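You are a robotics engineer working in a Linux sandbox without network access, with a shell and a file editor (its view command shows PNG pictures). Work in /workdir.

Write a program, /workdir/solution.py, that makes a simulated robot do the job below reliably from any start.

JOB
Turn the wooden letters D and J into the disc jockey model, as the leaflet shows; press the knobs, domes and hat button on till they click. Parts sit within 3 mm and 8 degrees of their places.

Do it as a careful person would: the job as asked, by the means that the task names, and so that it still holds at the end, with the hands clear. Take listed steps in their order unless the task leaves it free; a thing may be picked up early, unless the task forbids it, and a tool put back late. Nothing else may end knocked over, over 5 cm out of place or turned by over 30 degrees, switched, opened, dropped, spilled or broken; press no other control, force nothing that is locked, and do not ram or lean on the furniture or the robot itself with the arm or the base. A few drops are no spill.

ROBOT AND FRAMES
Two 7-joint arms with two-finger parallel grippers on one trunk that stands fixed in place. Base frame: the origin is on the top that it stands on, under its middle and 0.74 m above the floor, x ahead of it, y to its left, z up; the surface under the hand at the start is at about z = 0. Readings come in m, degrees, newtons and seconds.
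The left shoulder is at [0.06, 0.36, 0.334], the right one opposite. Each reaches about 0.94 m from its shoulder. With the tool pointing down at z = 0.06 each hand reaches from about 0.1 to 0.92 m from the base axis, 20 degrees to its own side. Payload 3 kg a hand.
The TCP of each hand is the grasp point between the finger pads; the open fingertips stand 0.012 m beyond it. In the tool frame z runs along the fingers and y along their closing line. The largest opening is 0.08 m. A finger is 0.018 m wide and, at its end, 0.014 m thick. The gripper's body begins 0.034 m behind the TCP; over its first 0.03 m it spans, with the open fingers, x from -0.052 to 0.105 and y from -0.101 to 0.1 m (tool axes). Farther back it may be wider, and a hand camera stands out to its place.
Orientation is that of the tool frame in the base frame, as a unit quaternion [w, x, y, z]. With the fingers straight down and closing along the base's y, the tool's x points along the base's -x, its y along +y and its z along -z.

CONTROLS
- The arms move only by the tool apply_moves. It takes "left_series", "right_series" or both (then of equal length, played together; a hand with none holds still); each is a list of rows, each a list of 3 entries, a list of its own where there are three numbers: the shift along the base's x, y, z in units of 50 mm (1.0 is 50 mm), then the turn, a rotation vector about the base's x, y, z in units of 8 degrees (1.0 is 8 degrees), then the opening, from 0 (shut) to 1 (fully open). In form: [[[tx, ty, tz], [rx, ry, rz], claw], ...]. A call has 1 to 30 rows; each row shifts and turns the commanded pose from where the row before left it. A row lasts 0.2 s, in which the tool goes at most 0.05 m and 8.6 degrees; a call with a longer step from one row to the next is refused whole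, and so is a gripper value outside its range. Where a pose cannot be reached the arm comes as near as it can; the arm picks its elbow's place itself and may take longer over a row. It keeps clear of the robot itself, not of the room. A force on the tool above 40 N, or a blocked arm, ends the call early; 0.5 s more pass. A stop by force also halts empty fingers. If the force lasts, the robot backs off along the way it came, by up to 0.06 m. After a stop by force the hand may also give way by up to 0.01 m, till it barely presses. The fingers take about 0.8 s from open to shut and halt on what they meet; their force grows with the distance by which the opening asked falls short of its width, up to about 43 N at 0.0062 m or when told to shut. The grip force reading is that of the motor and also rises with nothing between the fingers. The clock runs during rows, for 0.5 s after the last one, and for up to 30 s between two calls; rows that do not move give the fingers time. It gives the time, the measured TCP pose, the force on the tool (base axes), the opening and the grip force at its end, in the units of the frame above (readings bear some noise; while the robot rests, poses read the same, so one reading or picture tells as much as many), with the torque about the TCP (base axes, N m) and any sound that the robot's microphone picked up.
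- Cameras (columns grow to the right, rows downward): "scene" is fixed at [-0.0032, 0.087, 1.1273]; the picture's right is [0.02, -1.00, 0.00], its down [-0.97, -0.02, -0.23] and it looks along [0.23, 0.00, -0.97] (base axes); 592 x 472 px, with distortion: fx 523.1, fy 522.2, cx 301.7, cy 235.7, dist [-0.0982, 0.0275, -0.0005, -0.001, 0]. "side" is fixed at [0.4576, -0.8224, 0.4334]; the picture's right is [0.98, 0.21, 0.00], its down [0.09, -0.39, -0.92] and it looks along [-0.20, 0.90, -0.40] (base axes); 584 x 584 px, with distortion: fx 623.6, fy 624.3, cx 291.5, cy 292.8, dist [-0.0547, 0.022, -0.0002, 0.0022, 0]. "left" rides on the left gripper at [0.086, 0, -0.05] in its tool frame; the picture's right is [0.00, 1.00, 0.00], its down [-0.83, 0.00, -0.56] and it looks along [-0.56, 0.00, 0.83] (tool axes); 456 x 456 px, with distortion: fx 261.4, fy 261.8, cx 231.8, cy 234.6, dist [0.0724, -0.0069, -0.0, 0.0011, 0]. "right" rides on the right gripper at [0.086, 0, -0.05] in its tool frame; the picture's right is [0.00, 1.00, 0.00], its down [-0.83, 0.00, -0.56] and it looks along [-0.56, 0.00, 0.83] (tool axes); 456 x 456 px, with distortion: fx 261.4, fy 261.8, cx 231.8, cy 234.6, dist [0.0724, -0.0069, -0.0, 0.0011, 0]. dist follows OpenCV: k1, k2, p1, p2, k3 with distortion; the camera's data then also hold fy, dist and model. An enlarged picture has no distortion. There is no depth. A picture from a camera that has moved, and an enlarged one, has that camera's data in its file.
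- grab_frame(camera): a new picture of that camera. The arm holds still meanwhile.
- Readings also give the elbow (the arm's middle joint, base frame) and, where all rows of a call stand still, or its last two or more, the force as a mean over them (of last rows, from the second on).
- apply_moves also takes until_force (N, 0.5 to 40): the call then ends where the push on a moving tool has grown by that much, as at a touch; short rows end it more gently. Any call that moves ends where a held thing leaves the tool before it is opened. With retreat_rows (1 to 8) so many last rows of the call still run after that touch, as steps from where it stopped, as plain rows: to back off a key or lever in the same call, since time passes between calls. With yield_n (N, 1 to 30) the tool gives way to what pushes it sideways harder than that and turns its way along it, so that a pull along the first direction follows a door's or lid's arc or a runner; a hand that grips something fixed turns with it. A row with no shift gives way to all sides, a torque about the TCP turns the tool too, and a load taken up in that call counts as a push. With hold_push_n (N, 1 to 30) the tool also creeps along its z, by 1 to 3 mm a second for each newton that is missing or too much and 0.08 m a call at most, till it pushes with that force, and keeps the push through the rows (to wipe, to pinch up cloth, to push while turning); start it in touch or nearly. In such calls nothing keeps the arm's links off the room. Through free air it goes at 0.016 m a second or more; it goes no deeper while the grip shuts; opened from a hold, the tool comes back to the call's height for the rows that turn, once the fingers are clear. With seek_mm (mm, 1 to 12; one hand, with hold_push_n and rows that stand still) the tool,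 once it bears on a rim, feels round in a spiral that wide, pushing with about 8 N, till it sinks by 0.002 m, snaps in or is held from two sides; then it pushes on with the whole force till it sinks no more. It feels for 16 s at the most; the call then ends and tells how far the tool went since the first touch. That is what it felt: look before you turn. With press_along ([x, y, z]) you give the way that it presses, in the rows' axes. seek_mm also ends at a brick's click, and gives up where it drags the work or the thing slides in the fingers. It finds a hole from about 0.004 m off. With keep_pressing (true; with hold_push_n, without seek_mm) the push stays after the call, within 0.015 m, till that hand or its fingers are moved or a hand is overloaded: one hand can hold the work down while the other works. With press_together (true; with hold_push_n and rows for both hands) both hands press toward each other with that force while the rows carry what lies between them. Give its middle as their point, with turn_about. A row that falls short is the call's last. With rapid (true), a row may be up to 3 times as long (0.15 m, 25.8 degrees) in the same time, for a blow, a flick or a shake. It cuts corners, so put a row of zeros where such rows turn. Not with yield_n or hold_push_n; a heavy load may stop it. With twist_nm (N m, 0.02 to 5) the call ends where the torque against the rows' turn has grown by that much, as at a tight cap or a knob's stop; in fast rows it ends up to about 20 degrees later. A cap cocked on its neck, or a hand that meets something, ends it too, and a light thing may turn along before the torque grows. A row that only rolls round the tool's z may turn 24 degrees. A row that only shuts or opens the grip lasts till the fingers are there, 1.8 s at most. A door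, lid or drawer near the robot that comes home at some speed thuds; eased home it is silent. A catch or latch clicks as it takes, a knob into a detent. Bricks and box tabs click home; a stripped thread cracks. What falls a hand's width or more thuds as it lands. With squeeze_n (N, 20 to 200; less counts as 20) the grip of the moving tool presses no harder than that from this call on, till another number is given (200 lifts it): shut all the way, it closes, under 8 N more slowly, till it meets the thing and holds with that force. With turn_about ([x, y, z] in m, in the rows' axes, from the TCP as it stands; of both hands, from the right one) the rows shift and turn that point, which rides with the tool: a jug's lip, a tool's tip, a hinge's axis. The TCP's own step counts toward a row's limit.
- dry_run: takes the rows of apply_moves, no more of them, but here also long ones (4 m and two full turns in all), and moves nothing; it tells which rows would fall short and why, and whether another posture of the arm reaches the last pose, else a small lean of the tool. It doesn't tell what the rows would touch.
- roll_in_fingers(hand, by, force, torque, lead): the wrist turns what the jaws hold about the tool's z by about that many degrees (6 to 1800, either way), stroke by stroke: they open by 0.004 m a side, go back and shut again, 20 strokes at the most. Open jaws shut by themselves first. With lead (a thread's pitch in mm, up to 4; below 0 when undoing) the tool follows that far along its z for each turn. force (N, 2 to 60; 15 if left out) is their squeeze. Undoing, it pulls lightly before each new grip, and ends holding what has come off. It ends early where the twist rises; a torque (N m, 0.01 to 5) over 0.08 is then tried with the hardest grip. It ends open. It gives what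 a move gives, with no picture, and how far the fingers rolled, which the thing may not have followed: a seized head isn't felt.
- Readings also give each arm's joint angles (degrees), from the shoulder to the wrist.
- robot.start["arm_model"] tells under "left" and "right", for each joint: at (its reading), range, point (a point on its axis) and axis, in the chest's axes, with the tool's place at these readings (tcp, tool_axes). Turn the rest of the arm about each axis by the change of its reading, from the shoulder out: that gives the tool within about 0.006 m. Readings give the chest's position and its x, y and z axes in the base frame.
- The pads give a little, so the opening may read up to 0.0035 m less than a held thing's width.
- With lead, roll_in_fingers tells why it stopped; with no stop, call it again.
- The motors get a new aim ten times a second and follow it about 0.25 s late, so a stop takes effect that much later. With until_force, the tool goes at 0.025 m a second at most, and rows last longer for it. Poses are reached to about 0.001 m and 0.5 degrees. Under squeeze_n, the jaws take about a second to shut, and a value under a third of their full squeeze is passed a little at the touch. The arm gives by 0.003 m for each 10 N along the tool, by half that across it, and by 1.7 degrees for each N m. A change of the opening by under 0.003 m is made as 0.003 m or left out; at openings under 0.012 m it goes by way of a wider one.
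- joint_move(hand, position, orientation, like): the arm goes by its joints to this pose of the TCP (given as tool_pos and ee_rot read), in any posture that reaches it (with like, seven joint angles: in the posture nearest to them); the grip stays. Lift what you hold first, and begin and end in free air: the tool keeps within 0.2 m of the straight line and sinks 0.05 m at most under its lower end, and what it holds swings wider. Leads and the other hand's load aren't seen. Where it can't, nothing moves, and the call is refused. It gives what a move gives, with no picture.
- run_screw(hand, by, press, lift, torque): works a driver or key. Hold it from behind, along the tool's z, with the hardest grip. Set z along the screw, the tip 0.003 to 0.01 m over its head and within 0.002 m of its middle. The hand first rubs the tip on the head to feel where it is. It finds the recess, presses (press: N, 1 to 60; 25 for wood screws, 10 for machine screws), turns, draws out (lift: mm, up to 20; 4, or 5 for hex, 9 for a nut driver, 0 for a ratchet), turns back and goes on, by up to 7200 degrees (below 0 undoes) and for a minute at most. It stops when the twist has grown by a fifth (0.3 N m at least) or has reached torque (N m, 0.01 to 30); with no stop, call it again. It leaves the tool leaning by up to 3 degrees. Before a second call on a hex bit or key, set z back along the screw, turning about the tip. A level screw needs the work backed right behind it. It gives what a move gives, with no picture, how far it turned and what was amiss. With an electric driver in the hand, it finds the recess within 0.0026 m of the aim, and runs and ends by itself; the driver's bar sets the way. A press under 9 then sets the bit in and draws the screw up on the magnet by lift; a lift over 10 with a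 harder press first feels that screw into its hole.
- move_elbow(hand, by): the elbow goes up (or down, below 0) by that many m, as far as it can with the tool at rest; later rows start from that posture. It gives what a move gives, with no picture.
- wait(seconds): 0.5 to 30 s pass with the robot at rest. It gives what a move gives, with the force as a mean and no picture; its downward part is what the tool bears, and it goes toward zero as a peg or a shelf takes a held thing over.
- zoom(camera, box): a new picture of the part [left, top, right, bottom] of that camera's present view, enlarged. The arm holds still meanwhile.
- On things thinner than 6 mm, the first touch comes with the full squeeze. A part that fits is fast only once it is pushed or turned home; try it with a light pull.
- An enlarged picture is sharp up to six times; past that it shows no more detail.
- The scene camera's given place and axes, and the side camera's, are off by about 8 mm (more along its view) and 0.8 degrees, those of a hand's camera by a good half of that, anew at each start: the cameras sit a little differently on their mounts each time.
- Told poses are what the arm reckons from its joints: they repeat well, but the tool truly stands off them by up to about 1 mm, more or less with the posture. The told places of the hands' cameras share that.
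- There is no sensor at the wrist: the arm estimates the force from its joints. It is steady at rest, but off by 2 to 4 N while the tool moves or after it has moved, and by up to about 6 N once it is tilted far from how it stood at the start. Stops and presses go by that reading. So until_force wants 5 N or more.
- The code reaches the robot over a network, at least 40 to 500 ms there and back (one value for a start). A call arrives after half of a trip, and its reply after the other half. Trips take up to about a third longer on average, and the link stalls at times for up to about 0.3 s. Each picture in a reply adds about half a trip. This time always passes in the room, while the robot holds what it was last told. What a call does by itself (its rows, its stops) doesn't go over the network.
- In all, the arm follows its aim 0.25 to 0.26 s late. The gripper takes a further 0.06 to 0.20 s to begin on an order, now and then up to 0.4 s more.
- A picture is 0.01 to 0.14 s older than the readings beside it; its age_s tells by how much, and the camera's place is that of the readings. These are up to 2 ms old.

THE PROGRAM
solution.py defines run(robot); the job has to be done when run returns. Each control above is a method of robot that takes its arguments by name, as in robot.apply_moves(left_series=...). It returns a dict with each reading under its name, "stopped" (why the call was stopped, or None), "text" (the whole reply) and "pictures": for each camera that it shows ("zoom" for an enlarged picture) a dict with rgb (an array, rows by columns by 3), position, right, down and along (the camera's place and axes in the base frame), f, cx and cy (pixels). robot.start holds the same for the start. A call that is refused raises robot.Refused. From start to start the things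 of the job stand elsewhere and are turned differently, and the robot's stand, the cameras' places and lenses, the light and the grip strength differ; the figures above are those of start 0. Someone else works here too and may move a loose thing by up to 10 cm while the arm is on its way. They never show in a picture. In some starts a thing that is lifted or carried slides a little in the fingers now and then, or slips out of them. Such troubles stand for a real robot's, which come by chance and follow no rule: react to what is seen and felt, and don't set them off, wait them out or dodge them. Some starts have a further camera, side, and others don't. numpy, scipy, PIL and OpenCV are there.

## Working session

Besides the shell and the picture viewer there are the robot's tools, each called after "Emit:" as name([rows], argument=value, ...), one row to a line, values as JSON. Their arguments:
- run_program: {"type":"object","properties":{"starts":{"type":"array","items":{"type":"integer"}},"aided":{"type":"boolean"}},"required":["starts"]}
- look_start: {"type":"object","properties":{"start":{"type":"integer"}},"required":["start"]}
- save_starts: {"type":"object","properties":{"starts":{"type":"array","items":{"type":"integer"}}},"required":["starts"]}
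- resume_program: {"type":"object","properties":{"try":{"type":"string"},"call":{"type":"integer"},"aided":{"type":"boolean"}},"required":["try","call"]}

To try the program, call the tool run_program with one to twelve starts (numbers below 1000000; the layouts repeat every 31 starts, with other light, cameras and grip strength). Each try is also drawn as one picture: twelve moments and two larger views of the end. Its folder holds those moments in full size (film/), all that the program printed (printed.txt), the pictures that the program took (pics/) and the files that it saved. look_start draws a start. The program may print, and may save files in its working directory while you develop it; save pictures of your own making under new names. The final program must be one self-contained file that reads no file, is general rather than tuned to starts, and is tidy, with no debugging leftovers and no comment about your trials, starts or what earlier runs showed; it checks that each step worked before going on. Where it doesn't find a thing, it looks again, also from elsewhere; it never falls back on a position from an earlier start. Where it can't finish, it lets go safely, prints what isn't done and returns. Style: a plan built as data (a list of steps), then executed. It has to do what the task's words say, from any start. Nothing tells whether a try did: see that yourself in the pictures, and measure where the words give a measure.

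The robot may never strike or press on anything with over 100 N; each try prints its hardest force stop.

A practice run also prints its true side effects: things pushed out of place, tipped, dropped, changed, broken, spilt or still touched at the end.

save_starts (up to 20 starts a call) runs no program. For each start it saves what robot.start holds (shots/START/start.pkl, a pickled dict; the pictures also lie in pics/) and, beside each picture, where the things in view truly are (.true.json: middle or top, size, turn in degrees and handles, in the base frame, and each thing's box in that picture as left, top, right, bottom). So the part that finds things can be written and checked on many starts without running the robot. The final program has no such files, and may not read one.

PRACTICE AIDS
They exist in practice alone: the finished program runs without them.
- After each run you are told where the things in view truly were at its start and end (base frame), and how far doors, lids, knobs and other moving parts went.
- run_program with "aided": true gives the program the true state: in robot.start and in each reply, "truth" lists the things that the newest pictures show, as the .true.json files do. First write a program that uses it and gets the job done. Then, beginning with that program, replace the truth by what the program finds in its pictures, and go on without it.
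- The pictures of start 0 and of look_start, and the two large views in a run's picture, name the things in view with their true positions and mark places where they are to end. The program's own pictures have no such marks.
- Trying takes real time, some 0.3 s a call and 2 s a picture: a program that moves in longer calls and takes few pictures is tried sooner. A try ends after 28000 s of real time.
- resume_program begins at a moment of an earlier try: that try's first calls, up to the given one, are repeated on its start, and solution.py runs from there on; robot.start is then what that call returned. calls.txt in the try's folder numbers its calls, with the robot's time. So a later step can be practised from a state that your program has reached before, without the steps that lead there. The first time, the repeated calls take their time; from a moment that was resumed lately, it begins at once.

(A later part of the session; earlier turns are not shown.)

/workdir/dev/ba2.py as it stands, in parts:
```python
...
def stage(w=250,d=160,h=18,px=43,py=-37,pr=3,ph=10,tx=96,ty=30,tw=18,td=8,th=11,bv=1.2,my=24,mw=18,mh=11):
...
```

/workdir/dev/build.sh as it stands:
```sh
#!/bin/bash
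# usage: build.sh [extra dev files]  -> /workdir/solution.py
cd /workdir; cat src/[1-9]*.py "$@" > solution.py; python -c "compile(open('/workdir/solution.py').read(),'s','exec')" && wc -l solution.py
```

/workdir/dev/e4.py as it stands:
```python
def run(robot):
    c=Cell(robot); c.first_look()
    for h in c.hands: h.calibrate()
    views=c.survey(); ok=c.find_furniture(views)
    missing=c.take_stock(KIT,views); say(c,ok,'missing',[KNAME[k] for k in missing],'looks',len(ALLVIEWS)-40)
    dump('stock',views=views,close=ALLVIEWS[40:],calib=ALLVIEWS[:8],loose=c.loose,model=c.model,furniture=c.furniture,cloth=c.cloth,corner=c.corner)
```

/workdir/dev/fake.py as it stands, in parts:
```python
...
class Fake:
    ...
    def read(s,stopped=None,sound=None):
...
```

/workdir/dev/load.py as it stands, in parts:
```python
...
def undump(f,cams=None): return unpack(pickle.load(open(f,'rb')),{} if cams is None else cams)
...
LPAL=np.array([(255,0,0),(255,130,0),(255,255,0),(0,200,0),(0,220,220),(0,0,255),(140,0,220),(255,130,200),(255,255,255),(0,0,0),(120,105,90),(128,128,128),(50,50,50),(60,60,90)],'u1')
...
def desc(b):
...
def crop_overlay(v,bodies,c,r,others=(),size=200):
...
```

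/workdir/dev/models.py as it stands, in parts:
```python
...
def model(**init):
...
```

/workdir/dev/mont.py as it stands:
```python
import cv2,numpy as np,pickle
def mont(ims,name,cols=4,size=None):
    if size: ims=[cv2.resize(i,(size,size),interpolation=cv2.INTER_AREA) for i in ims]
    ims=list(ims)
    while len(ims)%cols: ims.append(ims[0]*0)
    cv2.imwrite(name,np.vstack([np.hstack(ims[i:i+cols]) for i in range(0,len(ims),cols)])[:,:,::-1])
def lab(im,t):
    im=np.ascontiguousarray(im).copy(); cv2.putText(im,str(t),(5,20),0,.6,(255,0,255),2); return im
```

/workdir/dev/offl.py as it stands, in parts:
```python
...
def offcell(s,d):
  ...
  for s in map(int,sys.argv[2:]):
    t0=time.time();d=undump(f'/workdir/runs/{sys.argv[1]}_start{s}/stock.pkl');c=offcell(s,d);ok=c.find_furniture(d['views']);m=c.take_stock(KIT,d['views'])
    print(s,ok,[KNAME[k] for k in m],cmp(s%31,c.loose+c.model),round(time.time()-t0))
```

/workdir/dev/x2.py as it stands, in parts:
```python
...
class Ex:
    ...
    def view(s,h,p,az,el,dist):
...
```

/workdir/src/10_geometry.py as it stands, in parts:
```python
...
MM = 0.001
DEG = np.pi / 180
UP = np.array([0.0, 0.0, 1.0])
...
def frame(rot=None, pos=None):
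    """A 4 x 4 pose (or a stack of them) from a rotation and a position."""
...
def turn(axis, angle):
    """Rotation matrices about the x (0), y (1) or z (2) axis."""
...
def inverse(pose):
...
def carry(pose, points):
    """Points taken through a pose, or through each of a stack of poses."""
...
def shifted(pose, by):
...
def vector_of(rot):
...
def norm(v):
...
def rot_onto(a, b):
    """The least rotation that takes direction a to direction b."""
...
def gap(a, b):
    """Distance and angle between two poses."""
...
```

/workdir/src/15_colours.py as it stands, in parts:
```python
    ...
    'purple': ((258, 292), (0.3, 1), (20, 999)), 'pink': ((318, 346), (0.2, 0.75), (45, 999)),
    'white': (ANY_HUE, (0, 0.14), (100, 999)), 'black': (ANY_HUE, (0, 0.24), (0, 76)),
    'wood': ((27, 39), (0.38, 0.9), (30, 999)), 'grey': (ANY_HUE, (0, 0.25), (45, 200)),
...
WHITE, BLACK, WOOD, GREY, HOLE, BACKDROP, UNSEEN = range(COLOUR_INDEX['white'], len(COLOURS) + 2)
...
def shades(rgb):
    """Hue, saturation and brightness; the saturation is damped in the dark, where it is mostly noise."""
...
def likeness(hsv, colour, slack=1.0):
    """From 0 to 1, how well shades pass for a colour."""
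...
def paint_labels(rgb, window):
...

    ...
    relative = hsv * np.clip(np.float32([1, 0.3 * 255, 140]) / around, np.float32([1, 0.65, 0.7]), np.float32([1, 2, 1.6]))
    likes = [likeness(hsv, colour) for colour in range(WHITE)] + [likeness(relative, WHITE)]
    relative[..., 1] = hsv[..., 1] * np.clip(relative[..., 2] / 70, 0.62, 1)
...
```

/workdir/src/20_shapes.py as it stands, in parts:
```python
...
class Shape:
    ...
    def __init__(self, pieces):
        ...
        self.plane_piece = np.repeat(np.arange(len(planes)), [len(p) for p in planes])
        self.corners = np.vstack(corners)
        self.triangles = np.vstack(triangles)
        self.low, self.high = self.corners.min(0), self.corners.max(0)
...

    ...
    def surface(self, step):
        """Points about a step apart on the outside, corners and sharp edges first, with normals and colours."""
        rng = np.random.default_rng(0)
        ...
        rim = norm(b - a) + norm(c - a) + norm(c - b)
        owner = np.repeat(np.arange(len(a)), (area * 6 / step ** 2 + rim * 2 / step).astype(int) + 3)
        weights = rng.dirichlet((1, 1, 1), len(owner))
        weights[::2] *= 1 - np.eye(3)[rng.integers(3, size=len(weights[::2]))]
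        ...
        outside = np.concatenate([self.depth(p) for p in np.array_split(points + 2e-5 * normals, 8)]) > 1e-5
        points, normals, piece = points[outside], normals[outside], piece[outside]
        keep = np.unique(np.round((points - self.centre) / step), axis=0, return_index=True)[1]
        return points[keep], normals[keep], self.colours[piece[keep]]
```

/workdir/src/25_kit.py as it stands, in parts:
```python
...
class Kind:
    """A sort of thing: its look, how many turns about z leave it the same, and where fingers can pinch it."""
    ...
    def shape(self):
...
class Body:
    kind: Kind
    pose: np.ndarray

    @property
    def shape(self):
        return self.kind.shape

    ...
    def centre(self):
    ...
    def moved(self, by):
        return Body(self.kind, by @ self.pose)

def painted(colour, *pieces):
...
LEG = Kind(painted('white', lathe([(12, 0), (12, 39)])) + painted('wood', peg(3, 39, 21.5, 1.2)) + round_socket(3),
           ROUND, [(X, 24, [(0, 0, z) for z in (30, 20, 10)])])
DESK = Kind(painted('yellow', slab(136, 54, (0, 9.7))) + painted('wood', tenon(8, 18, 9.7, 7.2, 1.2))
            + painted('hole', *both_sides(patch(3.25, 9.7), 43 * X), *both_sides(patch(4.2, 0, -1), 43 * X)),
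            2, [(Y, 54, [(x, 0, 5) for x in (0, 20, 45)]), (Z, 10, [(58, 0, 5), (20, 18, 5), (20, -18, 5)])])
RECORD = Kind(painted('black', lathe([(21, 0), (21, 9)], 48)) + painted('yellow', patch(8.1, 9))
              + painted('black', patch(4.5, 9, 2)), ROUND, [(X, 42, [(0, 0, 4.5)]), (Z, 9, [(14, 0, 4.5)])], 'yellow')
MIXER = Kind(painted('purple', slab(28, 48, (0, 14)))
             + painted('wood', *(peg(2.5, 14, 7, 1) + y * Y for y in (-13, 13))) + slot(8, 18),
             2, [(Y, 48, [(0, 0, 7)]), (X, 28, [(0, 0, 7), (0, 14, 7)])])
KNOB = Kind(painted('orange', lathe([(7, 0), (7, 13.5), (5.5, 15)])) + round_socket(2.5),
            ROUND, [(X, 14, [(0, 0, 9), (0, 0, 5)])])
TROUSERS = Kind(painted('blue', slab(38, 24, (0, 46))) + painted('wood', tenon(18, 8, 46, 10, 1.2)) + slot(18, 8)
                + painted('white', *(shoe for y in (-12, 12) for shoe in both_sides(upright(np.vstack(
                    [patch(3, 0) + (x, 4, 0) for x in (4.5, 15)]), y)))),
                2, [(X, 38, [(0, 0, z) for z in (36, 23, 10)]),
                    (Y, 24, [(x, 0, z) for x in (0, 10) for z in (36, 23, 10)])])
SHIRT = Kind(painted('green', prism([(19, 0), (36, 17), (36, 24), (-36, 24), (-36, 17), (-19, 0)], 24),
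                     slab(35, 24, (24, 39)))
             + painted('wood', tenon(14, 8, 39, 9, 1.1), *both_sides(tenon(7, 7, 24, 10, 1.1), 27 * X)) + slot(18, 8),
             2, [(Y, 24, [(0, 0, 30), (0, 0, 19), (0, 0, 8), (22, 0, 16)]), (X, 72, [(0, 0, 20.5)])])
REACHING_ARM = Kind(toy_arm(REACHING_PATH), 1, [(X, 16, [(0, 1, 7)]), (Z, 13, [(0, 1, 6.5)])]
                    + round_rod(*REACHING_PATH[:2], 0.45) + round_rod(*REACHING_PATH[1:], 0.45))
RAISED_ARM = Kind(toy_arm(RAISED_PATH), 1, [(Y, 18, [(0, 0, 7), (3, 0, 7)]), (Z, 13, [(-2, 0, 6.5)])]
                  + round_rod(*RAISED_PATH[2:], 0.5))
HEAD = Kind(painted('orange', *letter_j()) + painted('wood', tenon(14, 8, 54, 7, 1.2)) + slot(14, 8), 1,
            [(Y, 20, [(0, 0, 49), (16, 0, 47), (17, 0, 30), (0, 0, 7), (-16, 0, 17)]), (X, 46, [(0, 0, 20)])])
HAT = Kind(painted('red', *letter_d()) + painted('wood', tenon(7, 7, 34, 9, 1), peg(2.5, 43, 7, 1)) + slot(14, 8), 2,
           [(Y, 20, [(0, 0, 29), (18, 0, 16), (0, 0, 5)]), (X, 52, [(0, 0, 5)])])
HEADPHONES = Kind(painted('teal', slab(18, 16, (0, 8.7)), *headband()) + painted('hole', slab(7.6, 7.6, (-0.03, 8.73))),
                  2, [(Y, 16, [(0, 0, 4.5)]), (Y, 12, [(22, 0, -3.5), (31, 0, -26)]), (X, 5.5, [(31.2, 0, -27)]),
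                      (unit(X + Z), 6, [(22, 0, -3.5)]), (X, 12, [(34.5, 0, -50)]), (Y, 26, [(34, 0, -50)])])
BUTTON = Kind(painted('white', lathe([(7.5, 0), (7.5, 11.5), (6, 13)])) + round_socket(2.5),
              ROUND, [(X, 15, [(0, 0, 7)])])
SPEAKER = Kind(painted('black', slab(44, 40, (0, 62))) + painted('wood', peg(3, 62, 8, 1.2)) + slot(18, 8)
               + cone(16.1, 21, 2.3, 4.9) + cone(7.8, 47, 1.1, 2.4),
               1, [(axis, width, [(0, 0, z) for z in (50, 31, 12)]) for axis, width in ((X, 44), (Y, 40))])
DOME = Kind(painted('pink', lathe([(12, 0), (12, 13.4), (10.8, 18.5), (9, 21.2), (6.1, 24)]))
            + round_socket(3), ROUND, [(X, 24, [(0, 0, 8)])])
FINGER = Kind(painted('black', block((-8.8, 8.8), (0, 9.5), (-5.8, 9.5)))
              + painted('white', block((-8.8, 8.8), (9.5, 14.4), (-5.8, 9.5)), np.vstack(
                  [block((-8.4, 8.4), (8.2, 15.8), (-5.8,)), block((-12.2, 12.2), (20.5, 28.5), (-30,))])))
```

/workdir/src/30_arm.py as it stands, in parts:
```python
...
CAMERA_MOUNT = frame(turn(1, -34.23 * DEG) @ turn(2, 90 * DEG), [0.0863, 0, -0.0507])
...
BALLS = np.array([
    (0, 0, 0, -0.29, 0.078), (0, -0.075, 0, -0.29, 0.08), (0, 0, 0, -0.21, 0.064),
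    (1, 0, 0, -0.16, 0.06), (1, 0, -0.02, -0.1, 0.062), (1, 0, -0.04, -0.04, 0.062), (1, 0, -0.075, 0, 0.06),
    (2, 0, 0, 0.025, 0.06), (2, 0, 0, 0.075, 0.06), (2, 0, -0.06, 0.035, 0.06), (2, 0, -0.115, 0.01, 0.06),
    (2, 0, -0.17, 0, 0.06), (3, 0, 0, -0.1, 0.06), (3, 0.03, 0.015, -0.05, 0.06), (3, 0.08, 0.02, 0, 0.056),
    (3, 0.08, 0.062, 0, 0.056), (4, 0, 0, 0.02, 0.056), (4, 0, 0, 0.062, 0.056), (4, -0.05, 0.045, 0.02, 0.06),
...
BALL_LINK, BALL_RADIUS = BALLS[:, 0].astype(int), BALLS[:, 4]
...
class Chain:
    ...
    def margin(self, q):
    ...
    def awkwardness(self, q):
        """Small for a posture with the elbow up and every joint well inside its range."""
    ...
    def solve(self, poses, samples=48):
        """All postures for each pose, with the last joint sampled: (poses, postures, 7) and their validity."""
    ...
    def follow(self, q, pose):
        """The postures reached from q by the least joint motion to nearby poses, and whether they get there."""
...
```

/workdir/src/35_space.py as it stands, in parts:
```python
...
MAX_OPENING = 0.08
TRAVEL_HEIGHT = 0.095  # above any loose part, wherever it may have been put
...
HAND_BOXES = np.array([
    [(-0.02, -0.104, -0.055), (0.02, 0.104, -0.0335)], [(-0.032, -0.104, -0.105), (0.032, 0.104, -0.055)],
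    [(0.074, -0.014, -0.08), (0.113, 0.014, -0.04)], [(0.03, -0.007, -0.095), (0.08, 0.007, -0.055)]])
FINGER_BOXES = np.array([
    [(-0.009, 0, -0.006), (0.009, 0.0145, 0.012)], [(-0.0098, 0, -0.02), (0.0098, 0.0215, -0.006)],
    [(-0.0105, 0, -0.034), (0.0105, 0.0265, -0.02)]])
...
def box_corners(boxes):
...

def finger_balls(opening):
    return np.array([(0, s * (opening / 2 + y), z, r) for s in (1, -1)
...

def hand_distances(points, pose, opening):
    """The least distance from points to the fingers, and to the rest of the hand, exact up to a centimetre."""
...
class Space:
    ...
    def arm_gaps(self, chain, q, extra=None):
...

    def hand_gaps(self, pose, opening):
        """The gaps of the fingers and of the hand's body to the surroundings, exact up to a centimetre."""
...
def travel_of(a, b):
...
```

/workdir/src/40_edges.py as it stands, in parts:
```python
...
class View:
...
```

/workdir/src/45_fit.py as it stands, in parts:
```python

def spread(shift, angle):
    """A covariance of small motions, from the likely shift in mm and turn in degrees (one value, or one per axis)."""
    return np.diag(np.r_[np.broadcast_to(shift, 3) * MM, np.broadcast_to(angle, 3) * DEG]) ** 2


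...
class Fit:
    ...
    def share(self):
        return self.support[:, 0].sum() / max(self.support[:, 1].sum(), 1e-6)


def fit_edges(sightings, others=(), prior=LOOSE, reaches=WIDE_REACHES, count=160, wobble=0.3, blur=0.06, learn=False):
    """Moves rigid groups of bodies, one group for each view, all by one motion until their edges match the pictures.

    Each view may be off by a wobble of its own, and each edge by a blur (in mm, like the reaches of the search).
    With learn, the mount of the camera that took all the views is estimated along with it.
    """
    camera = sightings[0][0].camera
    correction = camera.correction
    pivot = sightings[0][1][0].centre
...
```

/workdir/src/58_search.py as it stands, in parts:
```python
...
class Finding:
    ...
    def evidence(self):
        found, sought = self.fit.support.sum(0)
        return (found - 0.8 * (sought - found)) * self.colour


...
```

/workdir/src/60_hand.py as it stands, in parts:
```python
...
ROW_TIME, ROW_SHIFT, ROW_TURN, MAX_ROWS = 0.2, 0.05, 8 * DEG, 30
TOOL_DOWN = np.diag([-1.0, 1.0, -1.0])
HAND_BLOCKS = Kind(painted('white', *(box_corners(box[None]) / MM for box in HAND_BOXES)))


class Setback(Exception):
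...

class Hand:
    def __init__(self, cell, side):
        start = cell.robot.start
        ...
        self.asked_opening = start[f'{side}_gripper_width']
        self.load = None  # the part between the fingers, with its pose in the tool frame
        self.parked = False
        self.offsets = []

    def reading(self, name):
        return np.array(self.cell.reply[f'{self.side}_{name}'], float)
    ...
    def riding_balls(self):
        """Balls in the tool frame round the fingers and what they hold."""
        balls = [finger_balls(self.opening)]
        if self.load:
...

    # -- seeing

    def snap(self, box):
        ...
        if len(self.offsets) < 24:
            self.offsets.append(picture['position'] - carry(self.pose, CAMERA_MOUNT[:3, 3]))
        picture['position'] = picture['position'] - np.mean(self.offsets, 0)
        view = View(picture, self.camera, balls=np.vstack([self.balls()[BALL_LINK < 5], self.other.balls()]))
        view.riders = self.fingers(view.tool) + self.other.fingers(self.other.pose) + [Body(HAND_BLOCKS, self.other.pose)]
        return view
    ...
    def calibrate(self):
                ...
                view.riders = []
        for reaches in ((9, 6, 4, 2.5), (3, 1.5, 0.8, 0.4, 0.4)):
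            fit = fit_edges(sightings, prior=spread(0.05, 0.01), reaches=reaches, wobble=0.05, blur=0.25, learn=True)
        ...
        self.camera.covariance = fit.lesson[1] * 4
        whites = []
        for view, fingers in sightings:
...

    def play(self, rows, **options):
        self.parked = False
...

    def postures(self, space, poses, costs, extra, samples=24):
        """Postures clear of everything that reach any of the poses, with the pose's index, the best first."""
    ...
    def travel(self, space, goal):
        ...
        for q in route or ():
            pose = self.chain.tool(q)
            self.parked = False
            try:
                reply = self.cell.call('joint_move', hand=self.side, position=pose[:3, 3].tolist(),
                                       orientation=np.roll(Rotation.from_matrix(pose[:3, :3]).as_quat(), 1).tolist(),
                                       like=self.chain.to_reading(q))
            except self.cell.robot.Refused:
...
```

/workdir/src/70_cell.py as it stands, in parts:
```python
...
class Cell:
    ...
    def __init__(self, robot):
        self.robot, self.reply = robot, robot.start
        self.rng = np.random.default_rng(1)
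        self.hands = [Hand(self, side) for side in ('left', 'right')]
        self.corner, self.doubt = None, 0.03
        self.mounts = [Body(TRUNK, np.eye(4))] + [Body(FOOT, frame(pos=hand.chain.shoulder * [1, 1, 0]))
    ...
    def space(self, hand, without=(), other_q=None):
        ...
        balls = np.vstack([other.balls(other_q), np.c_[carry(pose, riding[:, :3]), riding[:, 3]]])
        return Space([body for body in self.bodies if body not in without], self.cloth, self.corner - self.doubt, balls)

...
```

```bash
cd /workdir; cat > tmp/s24.py <<'E'
import sys;sys.path.insert(0,'dev')
from load import *
d=undump('runs/011_start12/stock.pkl');v=d['views'][0];r=v.rays(np.array([65*912/500,222*912/500]));c=v.eye+r*(.007-v.eye[2])/r[2];print(c)
V=[v for v in d['views']+d['close'] if v.holds(v.project(c)[0],3)]
S=[Sight(v,d['furniture']+d['model'],d['corner']) for v in V];ims=[]
print([(b.colour,b.centre.round(3),round(b.volume*1e6,1)) for b in find_blobs(S,c*[1,1,0]-[.04,.04,0],c+[.04,.04,.05],.004)])
for q in S[:8]:
    v=q.view;ims.append(crop_overlay(v,[],c,.04,size=220));raw=v.raw;g=v.camera.gain;v.raw=LPAL[q.labels];v.camera.gain=np.ones(3);ims.append(crop_overlay(v,[],c,.04,size=220));v.raw=raw;v.camera.gain=g
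    print('   ',shades(v.sample(v.project(c+np.array([[0,0,.005],[.03,0,0],[0,.03,0]]))[0][:,None],1.)[:,0]).astype(float).round(2).tolist())
mont(ims,'tmp/a.png',8)
E
python tmp/s24.py
```

```text
[ 0.156 -0.016  0.007]
[(8, array([ 0.161, -0.016,  0.013]), 1.9), (9, array([ 0.162, -0.014,  0.002]), 0.1)]
    [[23.21, 0.02, 117.95], [37.87, 0.2, 112.78], [37.38, 0.29, 92.9]]
    [[30.23, 0.02, 121.28], [37.87, 0.22, 119.91], [35.78, 0.29, 97.36]]
    [[46.54, 0.03, 117.25], [37.14, 0.21, 63.56], [39.01, 0.28, 89.87]]
    [[44.77, 0.11, 102.45], [36.63, 0.33, 92.18], [37.03, 0.33, 99.73]]
    [[36.95, 0.12, 111.44], [36.3, 0.31, 91.75], [38.0, 0.31, 107.1]]
    [[36.89, 0.16, 55.55], [35.14, 0.25, 109.28], [37.96, 0.3, 88.95]]
    [[34.2, 0.18, 56.78], [35.58, 0.25, 125.82], [35.55, 0.32, 89.3]]
    [[20.0, 0.02, 122.12], [38.84, 0.23, 117.9], [37.08, 0.29, 90.07]]
```

View /workdir/tmp/a.png

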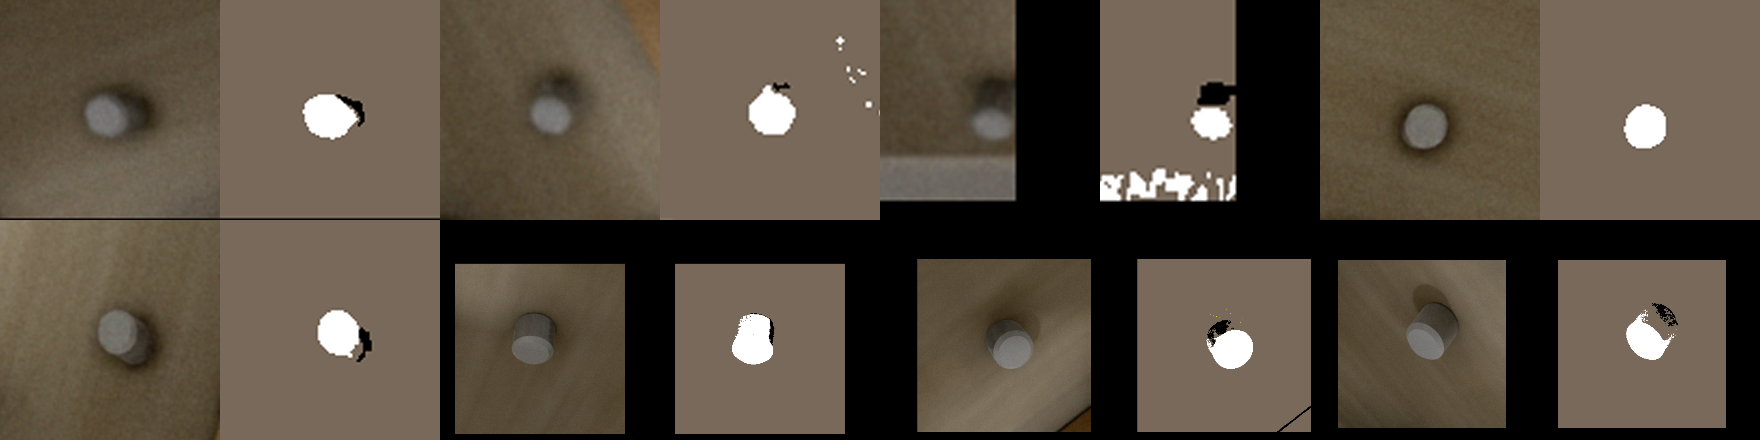

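```bash
cd /workdir; cat > dev/sub.py <<'E'
def sub(f,a,b):
    s=open(f).read();assert s.count(a)==1,(f,a,s.count(a));open(f,'w').write(s.replace(a,b))
def between_(f,a,b,new):
    s=open(f).read();i=s.index(a);j=s.index(b,i) if b else len(s);open(f,'w').write(s[:i]+new+s[j:])
E
PYTHONPATH=dev python - <<'E'
from sub import *
sub('src/15_colours.py',"(0, 0.14), (100, 999))","(0, 0.14), (55, 999))")
sub('src/15_colours.py',"[likeness(relative, WHITE)]","[likeness(relative - np.float32([0, 0, 45]), WHITE)]")
between_('src/60_hand.py',"        for reaches in ((9, 6","        whites = []","""        fits = []
        for depth in (0, -9 * MM, 9 * MM):
            self.camera.correction = frame(pos=depth * Z)
            for reaches in ((9, 6, 4, 2.5), (3, 1.5, 0.8, 0.4, 0.4)):
                fit = fit_edges(sightings, prior=spread(0.05, 0.01), reaches=reaches, wobble=0.05, blur=0.25, learn=True)
                self.camera.correction = fit.lesson[0]
            fits.append(fit)
        fit = max(fits, key=lambda fit: fit.share)
        self.camera.correction, self.camera.covariance = fit.lesson[0], fit.lesson[1] * 2
""")
E
sed -i "s/m=c.take_stock(KIT,d\['views'\])/m=c.take_stock(KIT,d['views']+d['close'])/" dev/offl.py
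(python dev/offl.py 011 12 7 > tmp/o1.txt &  python dev/offl.py 011 27 14 > tmp/o2.txt; wait); cat tmp/o1.txt tmp/o2.txt; dev/build.sh dev/hooks.py dev/e4.py
```

```text
12 True [] ['toy speaker e[-1.2  0.2  3.3] tilt 0/0 dyaw 180', 'toy speaker e[-2.7  0.   0.3] tilt 0/0 dyaw 0', 'desk leg e[-1.5  0.3  3.8] tilt 0/0 dyaw -1', 'desk leg e[-2.   0.9  4.2] tilt 0/0 dyaw 4', 'toy record e[-0.4  1.1  3.7] tilt 2/0 dyaw 4', 'toy record e[-0.8  0.9  2.3] tilt 3/0 dyaw -7', 'desk top e[-1.5  1.7  3.1] tilt 0/0 dyaw -0', 'mixer block e[-0.3  0.8  3.2] tilt 0/0 dyaw -0'] 89
7 True [] [] 38
27 True [] [] 43
14 True [] [] 61
1794 solution.py
```

```bash
cd /workdir; PYTHONPATH=dev python - <<'E'
from sub import *
sub('src/20_shapes.py',"""        owner = np.repeat(np.arange(len(a)), (area * 6 / step ** 2 + rim * 2 / step).astype(int) + 3)
""","""        steps = np.minimum(step, np.maximum(2 * MM, self.piece_sizes / 8))[self.triangles[:, 3].astype(int)]
        owner = np.repeat(np.arange(len(a)), (area * 6 / steps ** 2 + rim * 2 / steps).astype(int) + 3)
""")
sub('src/20_shapes.py',"""        points, normals, piece = points[outside], normals[outside], piece[outside]
        keep = np.unique(np.round((points - self.centre) / step), axis=0, return_index=True)[1]
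""","""        points, normals, piece, steps = points[outside], normals[outside], piece[outside], steps[owner[order]][outside, None]
        keep = np.unique(np.round((points - self.centre) / steps) * steps, axis=0, return_index=True)[1]
""")
sub('src/20_shapes.py',"""        self.corners = np.vstack(corners)
""","""        self.piece_sizes = np.array([norm(np.ptp(points, axis=0)) for points in corners])
        self.corners = np.vstack(corners)
""")
sub('src/20_shapes.py','''"""Points about a step apart on the outside, corners and sharp edges first, with normals and colours."""''','''"""Points on the outside, a step apart or closer on small pieces, with their normals and colours."""''')
sub('src/25_kit.py',"""    pose: np.ndarray

""","""    pose: np.ndarray
    step: object = None  # the step of the plan that has put it in its place

""")
sub('src/25_kit.py',"return Body(self.kind, by @ self.pose)","return Body(self.kind, by @ self.pose, self.step)")
sub('src/35_space.py',"""    def hand_gaps(self, pose, opening):""","""    def clear_above(self, pose, extra):
        \"\"\"The pose raised until the hand, with extra balls on it, is in free air.\"\"\"
        balls, lifts = np.vstack([BALLS[BALL_LINK == 8, 1:], extra]), np.arange(0, 0.2, 0.01)
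        centres = carry(pose, balls[:, :3]) + lifts[:, None, None] * UP
        gaps = np.minimum(self.tree.query(centres, distance_upper_bound=0.08)[0], centres[..., 2] - TRAVEL_HEIGHT + 0.015)
        return shifted(pose, lifts[np.argmax(np.minimum((gaps - balls[:, 3]).min(1), 0.015))] * UP)

    def hand_gaps(self, pose, opening):""")
sub('src/35_space.py',"""def hand_distances(""","""def load_balls(load):
    cloud = load.cloud
    cells = cloud[np.unique(np.round(cloud / 0.016), axis=0, return_index=True)[1]]
    return np.c_[cells, np.full(len(cells), 0.012)]


def hand_bodies(pose, opening):
    return [Body(HAND_BLOCKS, pose)] + finger_bodies(FINGER_BLOCKS, pose, opening)


def finger_bodies(kind, pose, opening):
    return [Body(kind, pose @ frame(turn(2, angle)) @ frame(pos=opening / 2 * Y)) for angle in (0, np.pi)]


def hand_distances(""")
sub('src/35_space.py',"""def finger_balls(""","""HAND_BLOCKS, FINGER_BLOCKS = (Kind(painted('white', *(box_corners(box[None]) / MM for box in boxes)))
                              for boxes in (HAND_BOXES, FINGER_BOXES))


def finger_balls(""")
sub('src/60_hand.py',"""HAND_BLOCKS = Kind(painted('white', *(box_corners(box[None]) / MM for box in HAND_BOXES)))
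""","")
between_('src/60_hand.py',"        balls = [finger_balls(self.opening)]","    # -- seeing","""        return np.vstack([finger_balls(self.opening)] + ([load_balls(self.load)] if self.load else []))

    def fingers(self, pose):
        return finger_bodies(FINGER, pose, self.opening)

""")
E
cat > src/65_reach.py <<'E'

# ----------------------------------------------------------------------------
# Choosing grasps, and the lanes along which a hand comes and goes
# ----------------------------------------------------------------------------

SLACK = 0.008     # the fingers open so much wider than the part
STANDOFF = 0.04   # the empty hand comes and goes so far along its fingers
PAD_OFFSETS = np.array(list(itertools.product((0, -4, 4), [0], (2, 5.5, 8.5))))


@dataclass(eq=False)
class Grasps:
    """Tool poses in a part's frame, with the width that each holds, its cost, and which of them are turned alike."""
    poses: np.ndarray
    widths: np.ndarray
    costs: np.ndarray
    groups: np.ndarray

    @staticmethod
    def single(pose, width):
        return Grasps(pose[None], np.array([width]), np.zeros(1), np.zeros(1, int))


@lru_cache
def grasps_of(kind):
    """The grasps whose pads meet nothing but a pinch of the part. Deep, central and near the socket is cheap."""
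    cloud, found = kind.shape.cloud.astype(np.float32), []
    ways = itertools.product(enumerate(kind.pinches), np.arange(24) * 15 * DEG, (0, np.pi))
    for group, ((rank, (axis, width, places)), angle, flip) in enumerate(ways):
        rot = rot_onto(Y, axis) @ turn(1, angle) @ turn(2, flip)
        for place, offset in itertools.product(np.array(places), PAD_OFFSETS):
            pose = frame(rot, (place - rot @ offset) * MM)
            cost = 0.04 * rank + 0.04 * abs(offset[0]) + 0.004 * offset[2] ** 2 + 0.012 * norm(place[:2])
            found.append((pose, width * MM, cost, group))
    return Grasps(*map(np.array, zip(*found)))


def fits_part(kind, grasp, width):
    shut, opened = (hand_distances(kind.shape.cloud, grasp, opening) for opening in (width, width + SLACK))
    return shut[0] > -0.9 * MM and opened[0] > 1.5 * MM and opened[1] > 2 * MM


def backed(pose, distance=STANDOFF):
    return pose @ frame(pos=-distance * Z)


def stations(start, end, step):
    """Poses along a straight way, at most a step apart, without its start."""
    count = int(gap(start, end)[0] / step) + 1
    return frame(start[:3, :3], np.linspace(start[:3, 3], end[:3, 3], count + 1)[1:])


def tightness(gaps, least=0.8 * MM):
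    """The cost of gaps at the fingers and at the hand's body; infinite if they are too narrow."""
    if gaps[0] < least or gaps[1] < least + 2 * MM:
        return np.inf
    return 150 * max(0, 3 * MM - gaps[0]) + 80 * max(0, 9 * MM - gaps[1])


def follow_ways(chain, space, q, ways):
    """Where postures end up along each of several ways from one pose, and the cost of the closest call on any."""
    ends, room = [], np.full(len(q), np.inf)
    for way in ways:
        here = q
        for pose in way:
            here, fine = chain.follow(here, pose)
            outer, own = space.arm_gaps(chain, here)
            room = np.minimum.reduce([room, outer, own - 0.008, np.where(fine, 0.25 * chain.margin(here), 0)])
        ends.append(here)
    return ends, np.where(room > 0.006, 30 * np.maximum(0.025 - room, 0), np.inf)


def lane_postures(chain, space, pose, ways):
    """The postures at the far end of the first way from which the arm gets along all, with their costs, the best first."""
    q, valid = chain.solve(pose[None], 24)
    q = q[valid]
    q = q[np.minimum(*space.arm_gaps(chain, q)) > 0.006] if len(q) else q
    if not len(q):
        return q, np.zeros(0)
    ends, costs = follow_ways(chain, space, q, [[pose, *way] for way in ways])
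    costs += chain.awkwardness(q)
    order = np.argsort(costs)[:np.isfinite(costs).sum()]
    return ends[0][order], costs[order]


def least_awkwardness(chain, poses):
    q, valid = chain.solve(poses, 12)
    return np.where(valid, chain.awkwardness(q), np.inf).min(1)


@dataclass
class Lane:
    """How a hand gets to a part and away."""
    part: Body
    pose: np.ndarray       # of the tool at the part
    width: float
    postures: np.ndarray   # in which the arm may enter, the best first
    ways: list             # from the pose out to the entry, and out to the exit


class Options:
    """A table of costs, by grasp and by the part's symmetry, whose entries rise as they are checked."""
    CHECKS = 1

    def __init__(self, part, grasps):
        self.part, self.grasps = part, grasps
        self.poses = part.pose @ part.kind.symmetries @ grasps.poses[:, None]
        self.costs = np.zeros(self.poses.shape[:2])
        self.checked = np.zeros(self.costs.shape, int)

    def best(self, grasp):
        return grasp, self.costs[grasp].argmin()

    def checks_left(self, grasp):
        return self.CHECKS - self.checked[self.best(grasp)]

    def refine(self, grasp):
        """Checks the best entry once more; a bonus keeps the search from trying all its near equals."""
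        entry = self.best(grasp)
        self.costs[entry] += self.check(entry) - 0.15
        self.checked[entry] += 1


class Beside(Options):
    """The ways to grasp a part that the other hand holds."""

    def __init__(self, kind, grasps, other_grasp, other_width):
        super().__init__(Body(kind, np.eye(4)), grasps)
        self.other_grasp, self.other_width = other_grasp, other_width
        self.other = [np.vstack([body.cloud for body in hand_bodies(backed(other_grasp, back), other_width + slack)])
                      for back, slack in ((0, 0), (0, SLACK), (0.02, SLACK), (STANDOFF, SLACK))]
        facing = self.poses[..., :3, 2] @ other_grasp[:3, 2]
        self.costs += np.where(facing < 0.3, 0.6 * np.maximum(facing + 0.3, 0), np.inf)

    def check(self, entry):
        pose, opening = self.poses[entry], self.grasps.widths[entry[0]] + SLACK
        meetings = [(cloud, 0) for cloud in self.other] + [(self.other[0], back) for back in (0.02, STANDOFF)]
        cost = 0
        for cloud, back in meetings:
            if np.isfinite(cost):
                cost = max(cost, tightness(np.array(hand_distances(cloud, backed(pose, back), opening)) - 2 * MM))
        return cost


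class Site(Options):
    """The ways in which one hand can get at a part where it lies, or where it is to stand."""
    CHECKS = 2

    def __init__(self, hand, part, grasps, placing, least_gap=0.8 * MM):
        super().__init__(part, grasps)
        cell = hand.cell
        self.hand, self.placing, self.least_gap, self.lanes = hand, placing, least_gap, {}
        self.space = cell.space(hand, other_q=hand.other.rest_posture(), more=[part])
        self.around = cell.near(part.centre, 0.19, without=[part])
        cloth = cell.cloth[cKDTree(part.cloud).query(cell.cloth, distance_upper_bound=0.04)[0] > 0.03]
        self.close = Space(self.around + [part], cloth, self.space.corner, None)
        self.aloft = Space(self.around, cloth, self.space.corner, None)
        _, first, group = np.unique(grasps.groups, return_index=True, return_inverse=True)
        lean = np.arccos(np.clip(-self.poses[first][..., 2, 2], -1, 1))
        self.awkwardness = np.full(lean.shape, np.inf)
        self.awkwardness[lean < 100 * DEG] = least_awkwardness(hand.chain, self.poses[first][lean < 100 * DEG])
        self.awkwardness = self.awkwardness[group]
        self.costs += self.awkwardness + (0.4 * (lean / (45 * DEG)) ** 2 + cell.rng.normal(0, cell.whim, lean.shape))[group]
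        corners = np.vstack([box_corners(HAND_BOXES), box_corners(FINGER_BOXES[:1]) * [1, 0, 1]])
        self.costs[(self.poses[..., 2, :3] @ corners.T).min(-1) + self.poses[..., 2, 3] < least_gap] = np.inf

    def check(self, entry):
        return self.check_arm(entry) if self.checked[entry] else self.check_hand(entry)

    def check_hand(self, entry):
        pose, width = self.poses[entry], self.grasps.widths[entry[0]]
        cost = tightness(self.close.hand_gaps(pose, width + SLACK), self.least_gap)
        if np.isinf(cost):
            return cost
        standoff = backed(pose)
        load = load_balls(Body(self.part.kind, inverse(pose) @ self.part.pose))
        empty_top = self.close.clear_above(standoff, finger_balls(width + SLACK))
        laden_top = self.aloft.clear_above(shifted(pose, STANDOFF * UP), np.vstack([finger_balls(width), load]))
        for space, start, end, opening in ((self.close, pose, standoff, width + SLACK), (self.aloft, pose, laden_top, width),
                                           (self.close, standoff, empty_top, width + SLACK)):
            for station in stations(start, end, 0.018):
                cost = max(cost, tightness(space.hand_gaps(station, opening), self.least_gap))
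                if np.isinf(cost):
                    return cost
        ways = [[standoff, *stations(standoff, empty_top, 0.06)], list(stations(pose, laden_top, 0.06))]
        self.lanes[entry] = Lane(self.part, pose, width, None, ways[::-1] if self.placing else ways)
        return cost + self.blindness(pose, width)

    def blindness(self, pose, width):
        """A cost for what the camera would miss, from just above: of the part, and of what lies round its seat."""
        hover = shifted(pose, 0.02 * UP)
        eye, fingers = carry(hover, CAMERA_MOUNT[:3, 3]), finger_bodies(FINGER, hover, width)
        points = self.part.cloud[::len(self.part.shape.cloud) // 12]
        if self.placing:
            seat = self.part.pose[:3, 3]
            points = np.vstack([seat + 0.005 * UP + turn(2, np.arange(6) * 60 * DEG) @ (r * X) for r in (0.007, 0.018)])
            fingers.append(self.part.moved(frame(pos=0.02 * UP)))
        return 0.8 * np.mean(nearest_depth(self.around + fingers, eye, points - eye) < 0.93)

    def check_arm(self, entry):
        lane = self.lanes[entry]
        lane.postures, costs = lane_postures(self.hand.chain, self.space, lane.pose, lane.ways)
        if not len(costs):
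            self.costs[self.grasps.groups == self.grasps.groups[entry[0]], entry[1]] += 0.7
        return costs[0] - self.awkwardness[entry] if len(costs) else np.inf

    def lane(self, grasp):
        return self.lanes[self.best(grasp)]


def best_grasps(tables, effort=5000):
    """The grasps, with their costs, that pass all checks of all tables: the cheapest of each group, the cheapest first."""
    kind, grasps = tables[0].part.kind, tables[0].grasps
    totals = grasps.costs + sum(table.costs.min(1) for table in tables)
    doubtful = np.full(len(totals), grasps is grasps_of(kind))
    for _ in range(effort):
        grasp = totals.argmin()
        table = max(tables, key=lambda table: table.checks_left(grasp))
        if np.isinf(totals[grasp]):
            return
        if doubtful[grasp]:
            doubtful[grasp] = False
            totals[grasp] += 0 if fits_part(kind, grasps.poses[grasp], grasps.widths[grasp]) else np.inf
        elif table.checks_left(grasp):
            before = table.costs.min(1)
            table.refine(grasp)
            still = np.isfinite(totals)
            totals[still] += table.costs.min(1)[still] - before[still]
        else:
            yield totals[grasp], grasp
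            totals[grasps.groups == grasps.groups[grasp]] = np.inf
E
sed -n 30,40p src/70_cell.py
```

```text
        return reply

    @property
    def bodies(self):
        return self.mounts + self.furniture + self.model + self.loose

    def near(self, point, distance=0.2, without=()):
        return [body for body in self.bodies
                if body not in without and norm(body.centre - point) < body.shape.radius + distance]

    def space(self, hand, without=(), other_q=None):
```

```bash
cd /workdir; PYTHONPATH=dev python - <<'E'
from sub import *
sub('src/25_kit.py',"""        return Body(self.kind, by @ self.pose, self.step)
""","""        return Body(self.kind, by @ self.pose, self.step)

    def move(self, by):
        self.pose, self.centre = by @ self.pose, carry(by, self.centre)
""")
sub('src/70_cell.py',"def space(self, hand, without=(), other_q=None):","def space(self, hand, other_q=None, more=()):")
sub('src/70_cell.py',"return Space([body for body in self.bodies if body not in without], self.cloth,","return Space(list(dict.fromkeys([*self.bodies, *more])), self.cloth,")
sub('src/70_cell.py',"""        self.rng = np.random.default_rng(1)
""","""        self.rng = np.random.default_rng(1)
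        self.whim = 0.0      # how much chance has a say in a choice, so that a new attempt differs from the last
""")
sub('src/45_fit.py','''def spread(shift, angle):
    """A covariance of small motions, from the likely shift in mm and turn in degrees (one value, or one per axis)."""
    return np.diag(np.r_[np.broadcast_to(shift, 3) * MM, np.broadcast_to(angle, 3) * DEG]) ** 2
''','''def spread(shift, angle, axes=np.eye(4)):
    """A covariance of small motions, from the likely shift in mm and turn in degrees (one value, or one per axis)."""
    root = np.kron(np.eye(2), axes[:3, :3]) * np.r_[np.broadcast_to(shift, 3) * MM, np.broadcast_to(angle, 3) * DEG]
    return root @ root.T
''')
sub('src/45_fit.py','''        return self.support[:, 0].sum() / max(self.support[:, 1].sum(), 1e-6)
''','''        return self.support[:, 0].sum() / max(self.support[:, 1].sum(), 1e-6)

    @property
    def last_share(self):
        return self.support[-1, 0] / max(self.support[-1, 1], 1e-6)

    @property
    def evidence(self):
        found, sought = self.support.sum(0)
        return found - 0.8 * (sought - found)
''')
sub('src/58_search.py','''        found, sought = self.fit.support.sum(0)
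        return (found - 0.8 * (sought - found)) * self.colour
''','''        return self.fit.evidence * self.colour
''')
sub('src/60_hand.py','''    @property
    def pose(self):
        return frame(Rotation''','''    @property
    def pose(self):
        return self.told_pose @ self.drift

    @property
    def told_pose(self):
        return frame(Rotation''')
sub('src/60_hand.py',"""        self.offsets = []
""","""        self.offsets = []
        self.drift = np.eye(4)  # from the tool's pose as read to its pose as the last picture gives it
""")
sub('src/60_hand.py',"""        self.load = None  # the part between the fingers, with its pose in the tool frame
""","""        self.load = None  # the part between the fingers, with its pose in the tool frame
        self.load_width = 0.0
""")
sub('src/60_hand.py',"carry(self.pose, CAMERA_MOUNT[:3, 3]))","carry(self.told_pose, CAMERA_MOUNT[:3, 3]))")
sub('src/60_hand.py',"""        view.riders = self.fingers(view.tool)""","""        self.drift = inverse(self.told_pose) @ view.tool
        view.riders = self.fingers(view.tool)""")
between_('src/60_hand.py',"    def play(self","    def postures(",'''    def command(self, name, **arguments):
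        """Moves the arm, and notices if its load has gone."""
        self.parked = False
        reply = self.cell.call(name, **arguments)
        if self.load and self.opening < self.load_width - PAD_GIVE:
            self.load = None
            raise Dropped(f'a part has slipped out of the {self.side} hand')
        return reply

    def play(self, rows, **options):
        return self.command('apply_moves', **{f'{self.side}_series': rows}, **options)

    def grip(self, opening):
        self.asked_opening = min(opening, MAX_OPENING)
        return self.play(self.rows(np.zeros(3), np.zeros(3), 1))

    def glide(self, goal, speed=0.15, **options):
        """Moves the tool straight to a pose; gives the reason if the move was stopped."""
        start = self.pose
        shift, rotation = goal[:3, 3] - start[:3, 3], vector_of(goal[:3, :3] @ start[:3, :3].T)
        count = max(1, int(np.ceil(max(norm(shift) / (speed * ROW_TIME), norm(rotation) / (0.8 * ROW_TURN)))))
        rows = self.rows(shift, rotation, count)
        for first in range(0, count, MAX_ROWS):
            stopped = self.play(rows[first:first + MAX_ROWS], **options)['stopped']
            if stopped:
                return stopped

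    def creep(self, goal):
        """Moves slowly where nothing should be in the way, and comes back if something is."""
        start = self.pose
        if self.glide(goal, 0.025, until_force=GUARD_FORCE) or gap(self.pose, goal)[0] > 3 * MM:
            self.glide(start, 0.04)
            raise Setback(f'the {self.side} hand met something')

    def enter(self, lane):
        """Goes to the entry of a lane, in a posture from which the arm can follow it."""
        self.other.park() if not self.other.load else None
        space, tried = self.cell.space(self), []
        for q in lane.postures:
            if len(tried) < 5 and all(travel_of(q, other) > 0.12 for other in tried):
                tried.append(q)
                inward = [*lane.ways[0][::-1], lane.pose, *lane.ways[1]]
                if self.travel(space, q) and np.isfinite(follow_ways(self.chain, space, self.q[None], [inward])[1][0]):
                    return
        raise Setback(f'the {self.side} arm finds no way to the part')

''')
sub('src/60_hand.py',"reply = self.cell.call('joint_move', hand=self.side, position=pose[:3, 3].tolist(),\n                                       orientation=np.roll(Rotation.from_matrix(pose[:3, :3]).as_quat(), 1).tolist(),\n                                       like=","reply = self.command('joint_move', hand=self.side, position=pose[:3, 3].tolist(),\n                                     orientation=np.roll(Rotation.from_matrix(pose[:3, :3]).as_quat(), 1).tolist(),\n                                     like=")
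sub('src/60_hand.py',"""            pose = self.chain.tool(q)
            self.parked = False
""","""            pose = self.chain.tool(q)
""")
sub('src/60_hand.py','''class Hand:
''','''class Dropped(Setback):
    """A part has left the fingers."""


class Hand:
''')
sub('src/60_hand.py',"TOOL_DOWN = np.diag([-1.0, 1.0, -1.0])\n","TOOL_DOWN = np.diag([-1.0, 1.0, -1.0])\nGUARD_FORCE = 10\nPAD_GIVE = 0.0042\n")
E
cat > src/75_plan.py <<'E'


# ----------------------------------------------------------------------------
# The plan, in the leaflet's order
# ----------------------------------------------------------------------------

@dataclass(eq=False)
class Step:
    name: str
    kind: Kind
    seat: tuple          # where its socket's mouth comes to lie, in mm in the stage's frame
    depth: float         # how far the peg reaches into it, in mm
    after: tuple = ()    # the steps that it stands on
    clicks: bool = False

    def body(self, stage):
        return Body(self.kind, stage.pose @ frame(pos=np.array(self.seat) * MM), self)


PLAN = [
    Step('left desk leg', LEG, (-43, -42, 18), 11),
    Step('right desk leg', LEG, (43, -42, 18), 11),
    Step('desk top', DESK, (0, -42, 57), 21.5, ('left desk leg', 'right desk leg')),
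    Step('left record', RECORD, (-43, -42, 66.7), 12, ('desk top',)),
    Step('right record', RECORD, (43, -42, 66.7), 12, ('desk top',)),
    Step('mixer', MIXER, (0, -42, 66.7), 7.2, ('desk top',)),
    Step('rear knob', KNOB, (0, -29, 80.7), 7, ('mixer',), clicks=True),
    Step('front knob', KNOB, (0, -55, 80.7), 7, ('mixer',), clicks=True),
    Step('trousers', TROUSERS, (0, 24, 18), 10.2),
    Step('shirt', SHIRT, (0, 24, 64), 10, ('trousers',)),
    Step('reaching arm', REACHING_ARM, (-27, 24, 88), 10, ('shirt',)),
    Step('raised arm', RAISED_ARM, (27, 24, 88), 10, ('shirt',)),
    Step('J head', HEAD, (0, 24, 103), 9, ('shirt',)),
    Step('D hat', HAT, (0, 24, 157), 7, ('J head',)),
    Step('headphones', HEADPHONES, (0, 24, 191.6), 15.4, ('D hat',)),
    Step('hat button', BUTTON, (0, 24, 200.3), 7, ('headphones',), clicks=True),
    Step('left speaker', SPEAKER, (-96, 30, 18), 10.2),
    Step('right speaker', SPEAKER, (96, 30, 18), 10.2),
    Step('left dome', DOME, (-96, 30, 80), 8, ('left speaker',), clicks=True),
    Step('right dome', DOME, (96, 30, 80), 8, ('right speaker',), clicks=True),
]
E
cat > tmp/p1.py <<'E'
import sys;sys.path.insert(0,'dev')
from offl import *
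def lean(p): return np.arccos(-p[2,2])/DEG
for a in sys.argv[1:]:
    s=int(a);d=undump(f'runs/{"010" if s==4 else "011"}_start{s}/stock.pkl');c=offcell(s,d);c.loose,c.model,c.furniture,c.cloth=d['loose'],d['model'],d['furniture'],d['cloth'];c.doubt=.012
    print('layout',s,desc(c.model[0])[:30])
    for st in PLAN:
        goal=st.body(c.model[0]);P=[b for b in c.loose if b.kind is st.kind]
        if P:
            part=P[0];t0=time.time();G=grasps_of(st.kind);out=[]
            for h in c.hands_for(part.centre):
                T=[Site(h,part,G,False),Site(h,goal,G,True)];r=next(best_grasps(T),None)
                if r: L=[t.lane(r[1]) for t in T];out.append('%s %.2f w%.0f lean %.0f/%.0f'%(h.side[0],r[0],G.widths[r[1]]/MM,lean(L[0].pose),lean(L[1].pose)))
                else: out.append(h.side[0]+' none')
                out[-1]+=' n%d'%sum(t.checked.sum() for t in T)
                if r and r[0]<2: break
            print('  %-14s tilt %3.0f %s  %.1fs'%(st.name,np.arccos(part.pose[2,2])/DEG,out,time.time()-t0));c.loose.remove(part)
        c.model.append(goal)
E
(python tmp/p1.py 3 > tmp/o1.txt 2>&1 &  python tmp/p1.py 7 > tmp/o2.txt 2>&1; wait); cat tmp/o1.txt tmp/o2.txt
```

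```text
layout 3 STAGE(334,35,13.6) yaw -84 up[
  left desk leg  tilt   0 ['l 0.07 w24 lean 15/15 n44']  1.9s
  right desk leg tilt   0 ['l 0.09 w24 lean 15/15 n40']  0.6s
  desk top       tilt   0 ['l 1.91 w54 lean 0/0 n303']  1.0s
  left record    tilt   2 ['l none n0', 'r none n0']  0.4s
  mixer          tilt   0 ['l 0.18 w48 lean 0/0 n4']  0.2s
  rear knob      tilt   0 ['l 0.04 w14 lean 0/0 n71']  0.3s
  front knob     tilt   0 ['l 1.26 w14 lean 45/45 n832']  1.8s
  trousers       tilt   1 ['r 0.46 w38 lean 14/15 n264']  1.4s
  shirt          tilt   0 ['r 0.71 w72 lean 30/30 n86']  1.3s
  reaching arm   tilt   0 ['r none n107', 'l none n104']  0.7s
  raised arm     tilt  20 ['r 0.69 w10 lean 19/2 n75']  0.4s
  J head         tilt  90 ['r none n42', 'l none n0']  0.5s
  D hat          tilt   0 ['r 0.72 w20 lean 15/15 n69']  0.8s
  headphones     tilt  94 ['r none n160', 'l none n0']  0.7s
  hat button     tilt   1 ['r -0.03 w15 lean 1/0 n10']  0.2s
  left speaker   tilt   0 ['l 0.57 w40 lean 0/0 n53']  0.4s
  right speaker  tilt   0 ['l 4.28 w40 lean 15/15 n858', 'r 0.75 w40 lean 0/0 n162']  7.5s
  left dome      tilt   0 ['l 0.26 w24 lean 0/0 n293']  0.5s
  right dome     tilt   0 ['l 0.41 w24 lean 0/0 n317']  0.8s
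layout 7 STAGE(330,-79,14.0) yaw -92 up
  left desk leg  tilt   0 ['l 0.08 w24 lean 15/15 n53']  2.0s
  right desk leg tilt   0 ['l 0.06 w24 lean 0/0 n104']  0.6s
  desk top       tilt   0 ['l 1.85 w54 lean 0/0 n342']  1.4s
  left record    tilt   1 ['l none n0', 'r none n0']  0.3s
  right record   tilt   1 ['l none n0', 'r none n0']  0.3s
  mixer          tilt   0 ['l 0.73 w48 lean 0/0 n123']  0.5s
  rear knob      tilt   0 ['l 0.90 w14 lean 30/30 n150']  1.6s
  front knob     tilt   0 ['l 1.53 w14 lean 15/15 n1479']  4.1s
  trousers       tilt  91 ['r none n226', 'l none n0']  2.2s
  shirt          tilt   0 ['r 1.46 w72 lean 45/45 n141']  1.8s
  reaching arm   tilt   0 ['r none n114', 'l none n19']  0.5s
  raised arm     tilt  89 ['r none n5', 'l none n0']  0.2s
  J head         tilt   0 ['r 0.13 w20 lean 15/15 n6']  0.2s
  D hat          tilt   0 ['r 0.81 w20 lean 15/15 n46']  0.6s
  headphones     tilt  95 ['r none n222', 'l none n204']  2.2s
  hat button     tilt   0 ['r -0.08 w15 lean 0/0 n4']  0.2s
  left speaker   tilt   0 ['l 0.51 w40 lean 0/0 n83']  0.6s
  right speaker  tilt   0 ['l 1.19 w40 lean 0/0 n191']  1.0s
  left dome      tilt   1 ['l -0.01 w24 lean 1/0 n289']  0.7s
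  right dome     tilt   1 ['l 0.38 w24 lean 1/0 n298']  0.7s
```

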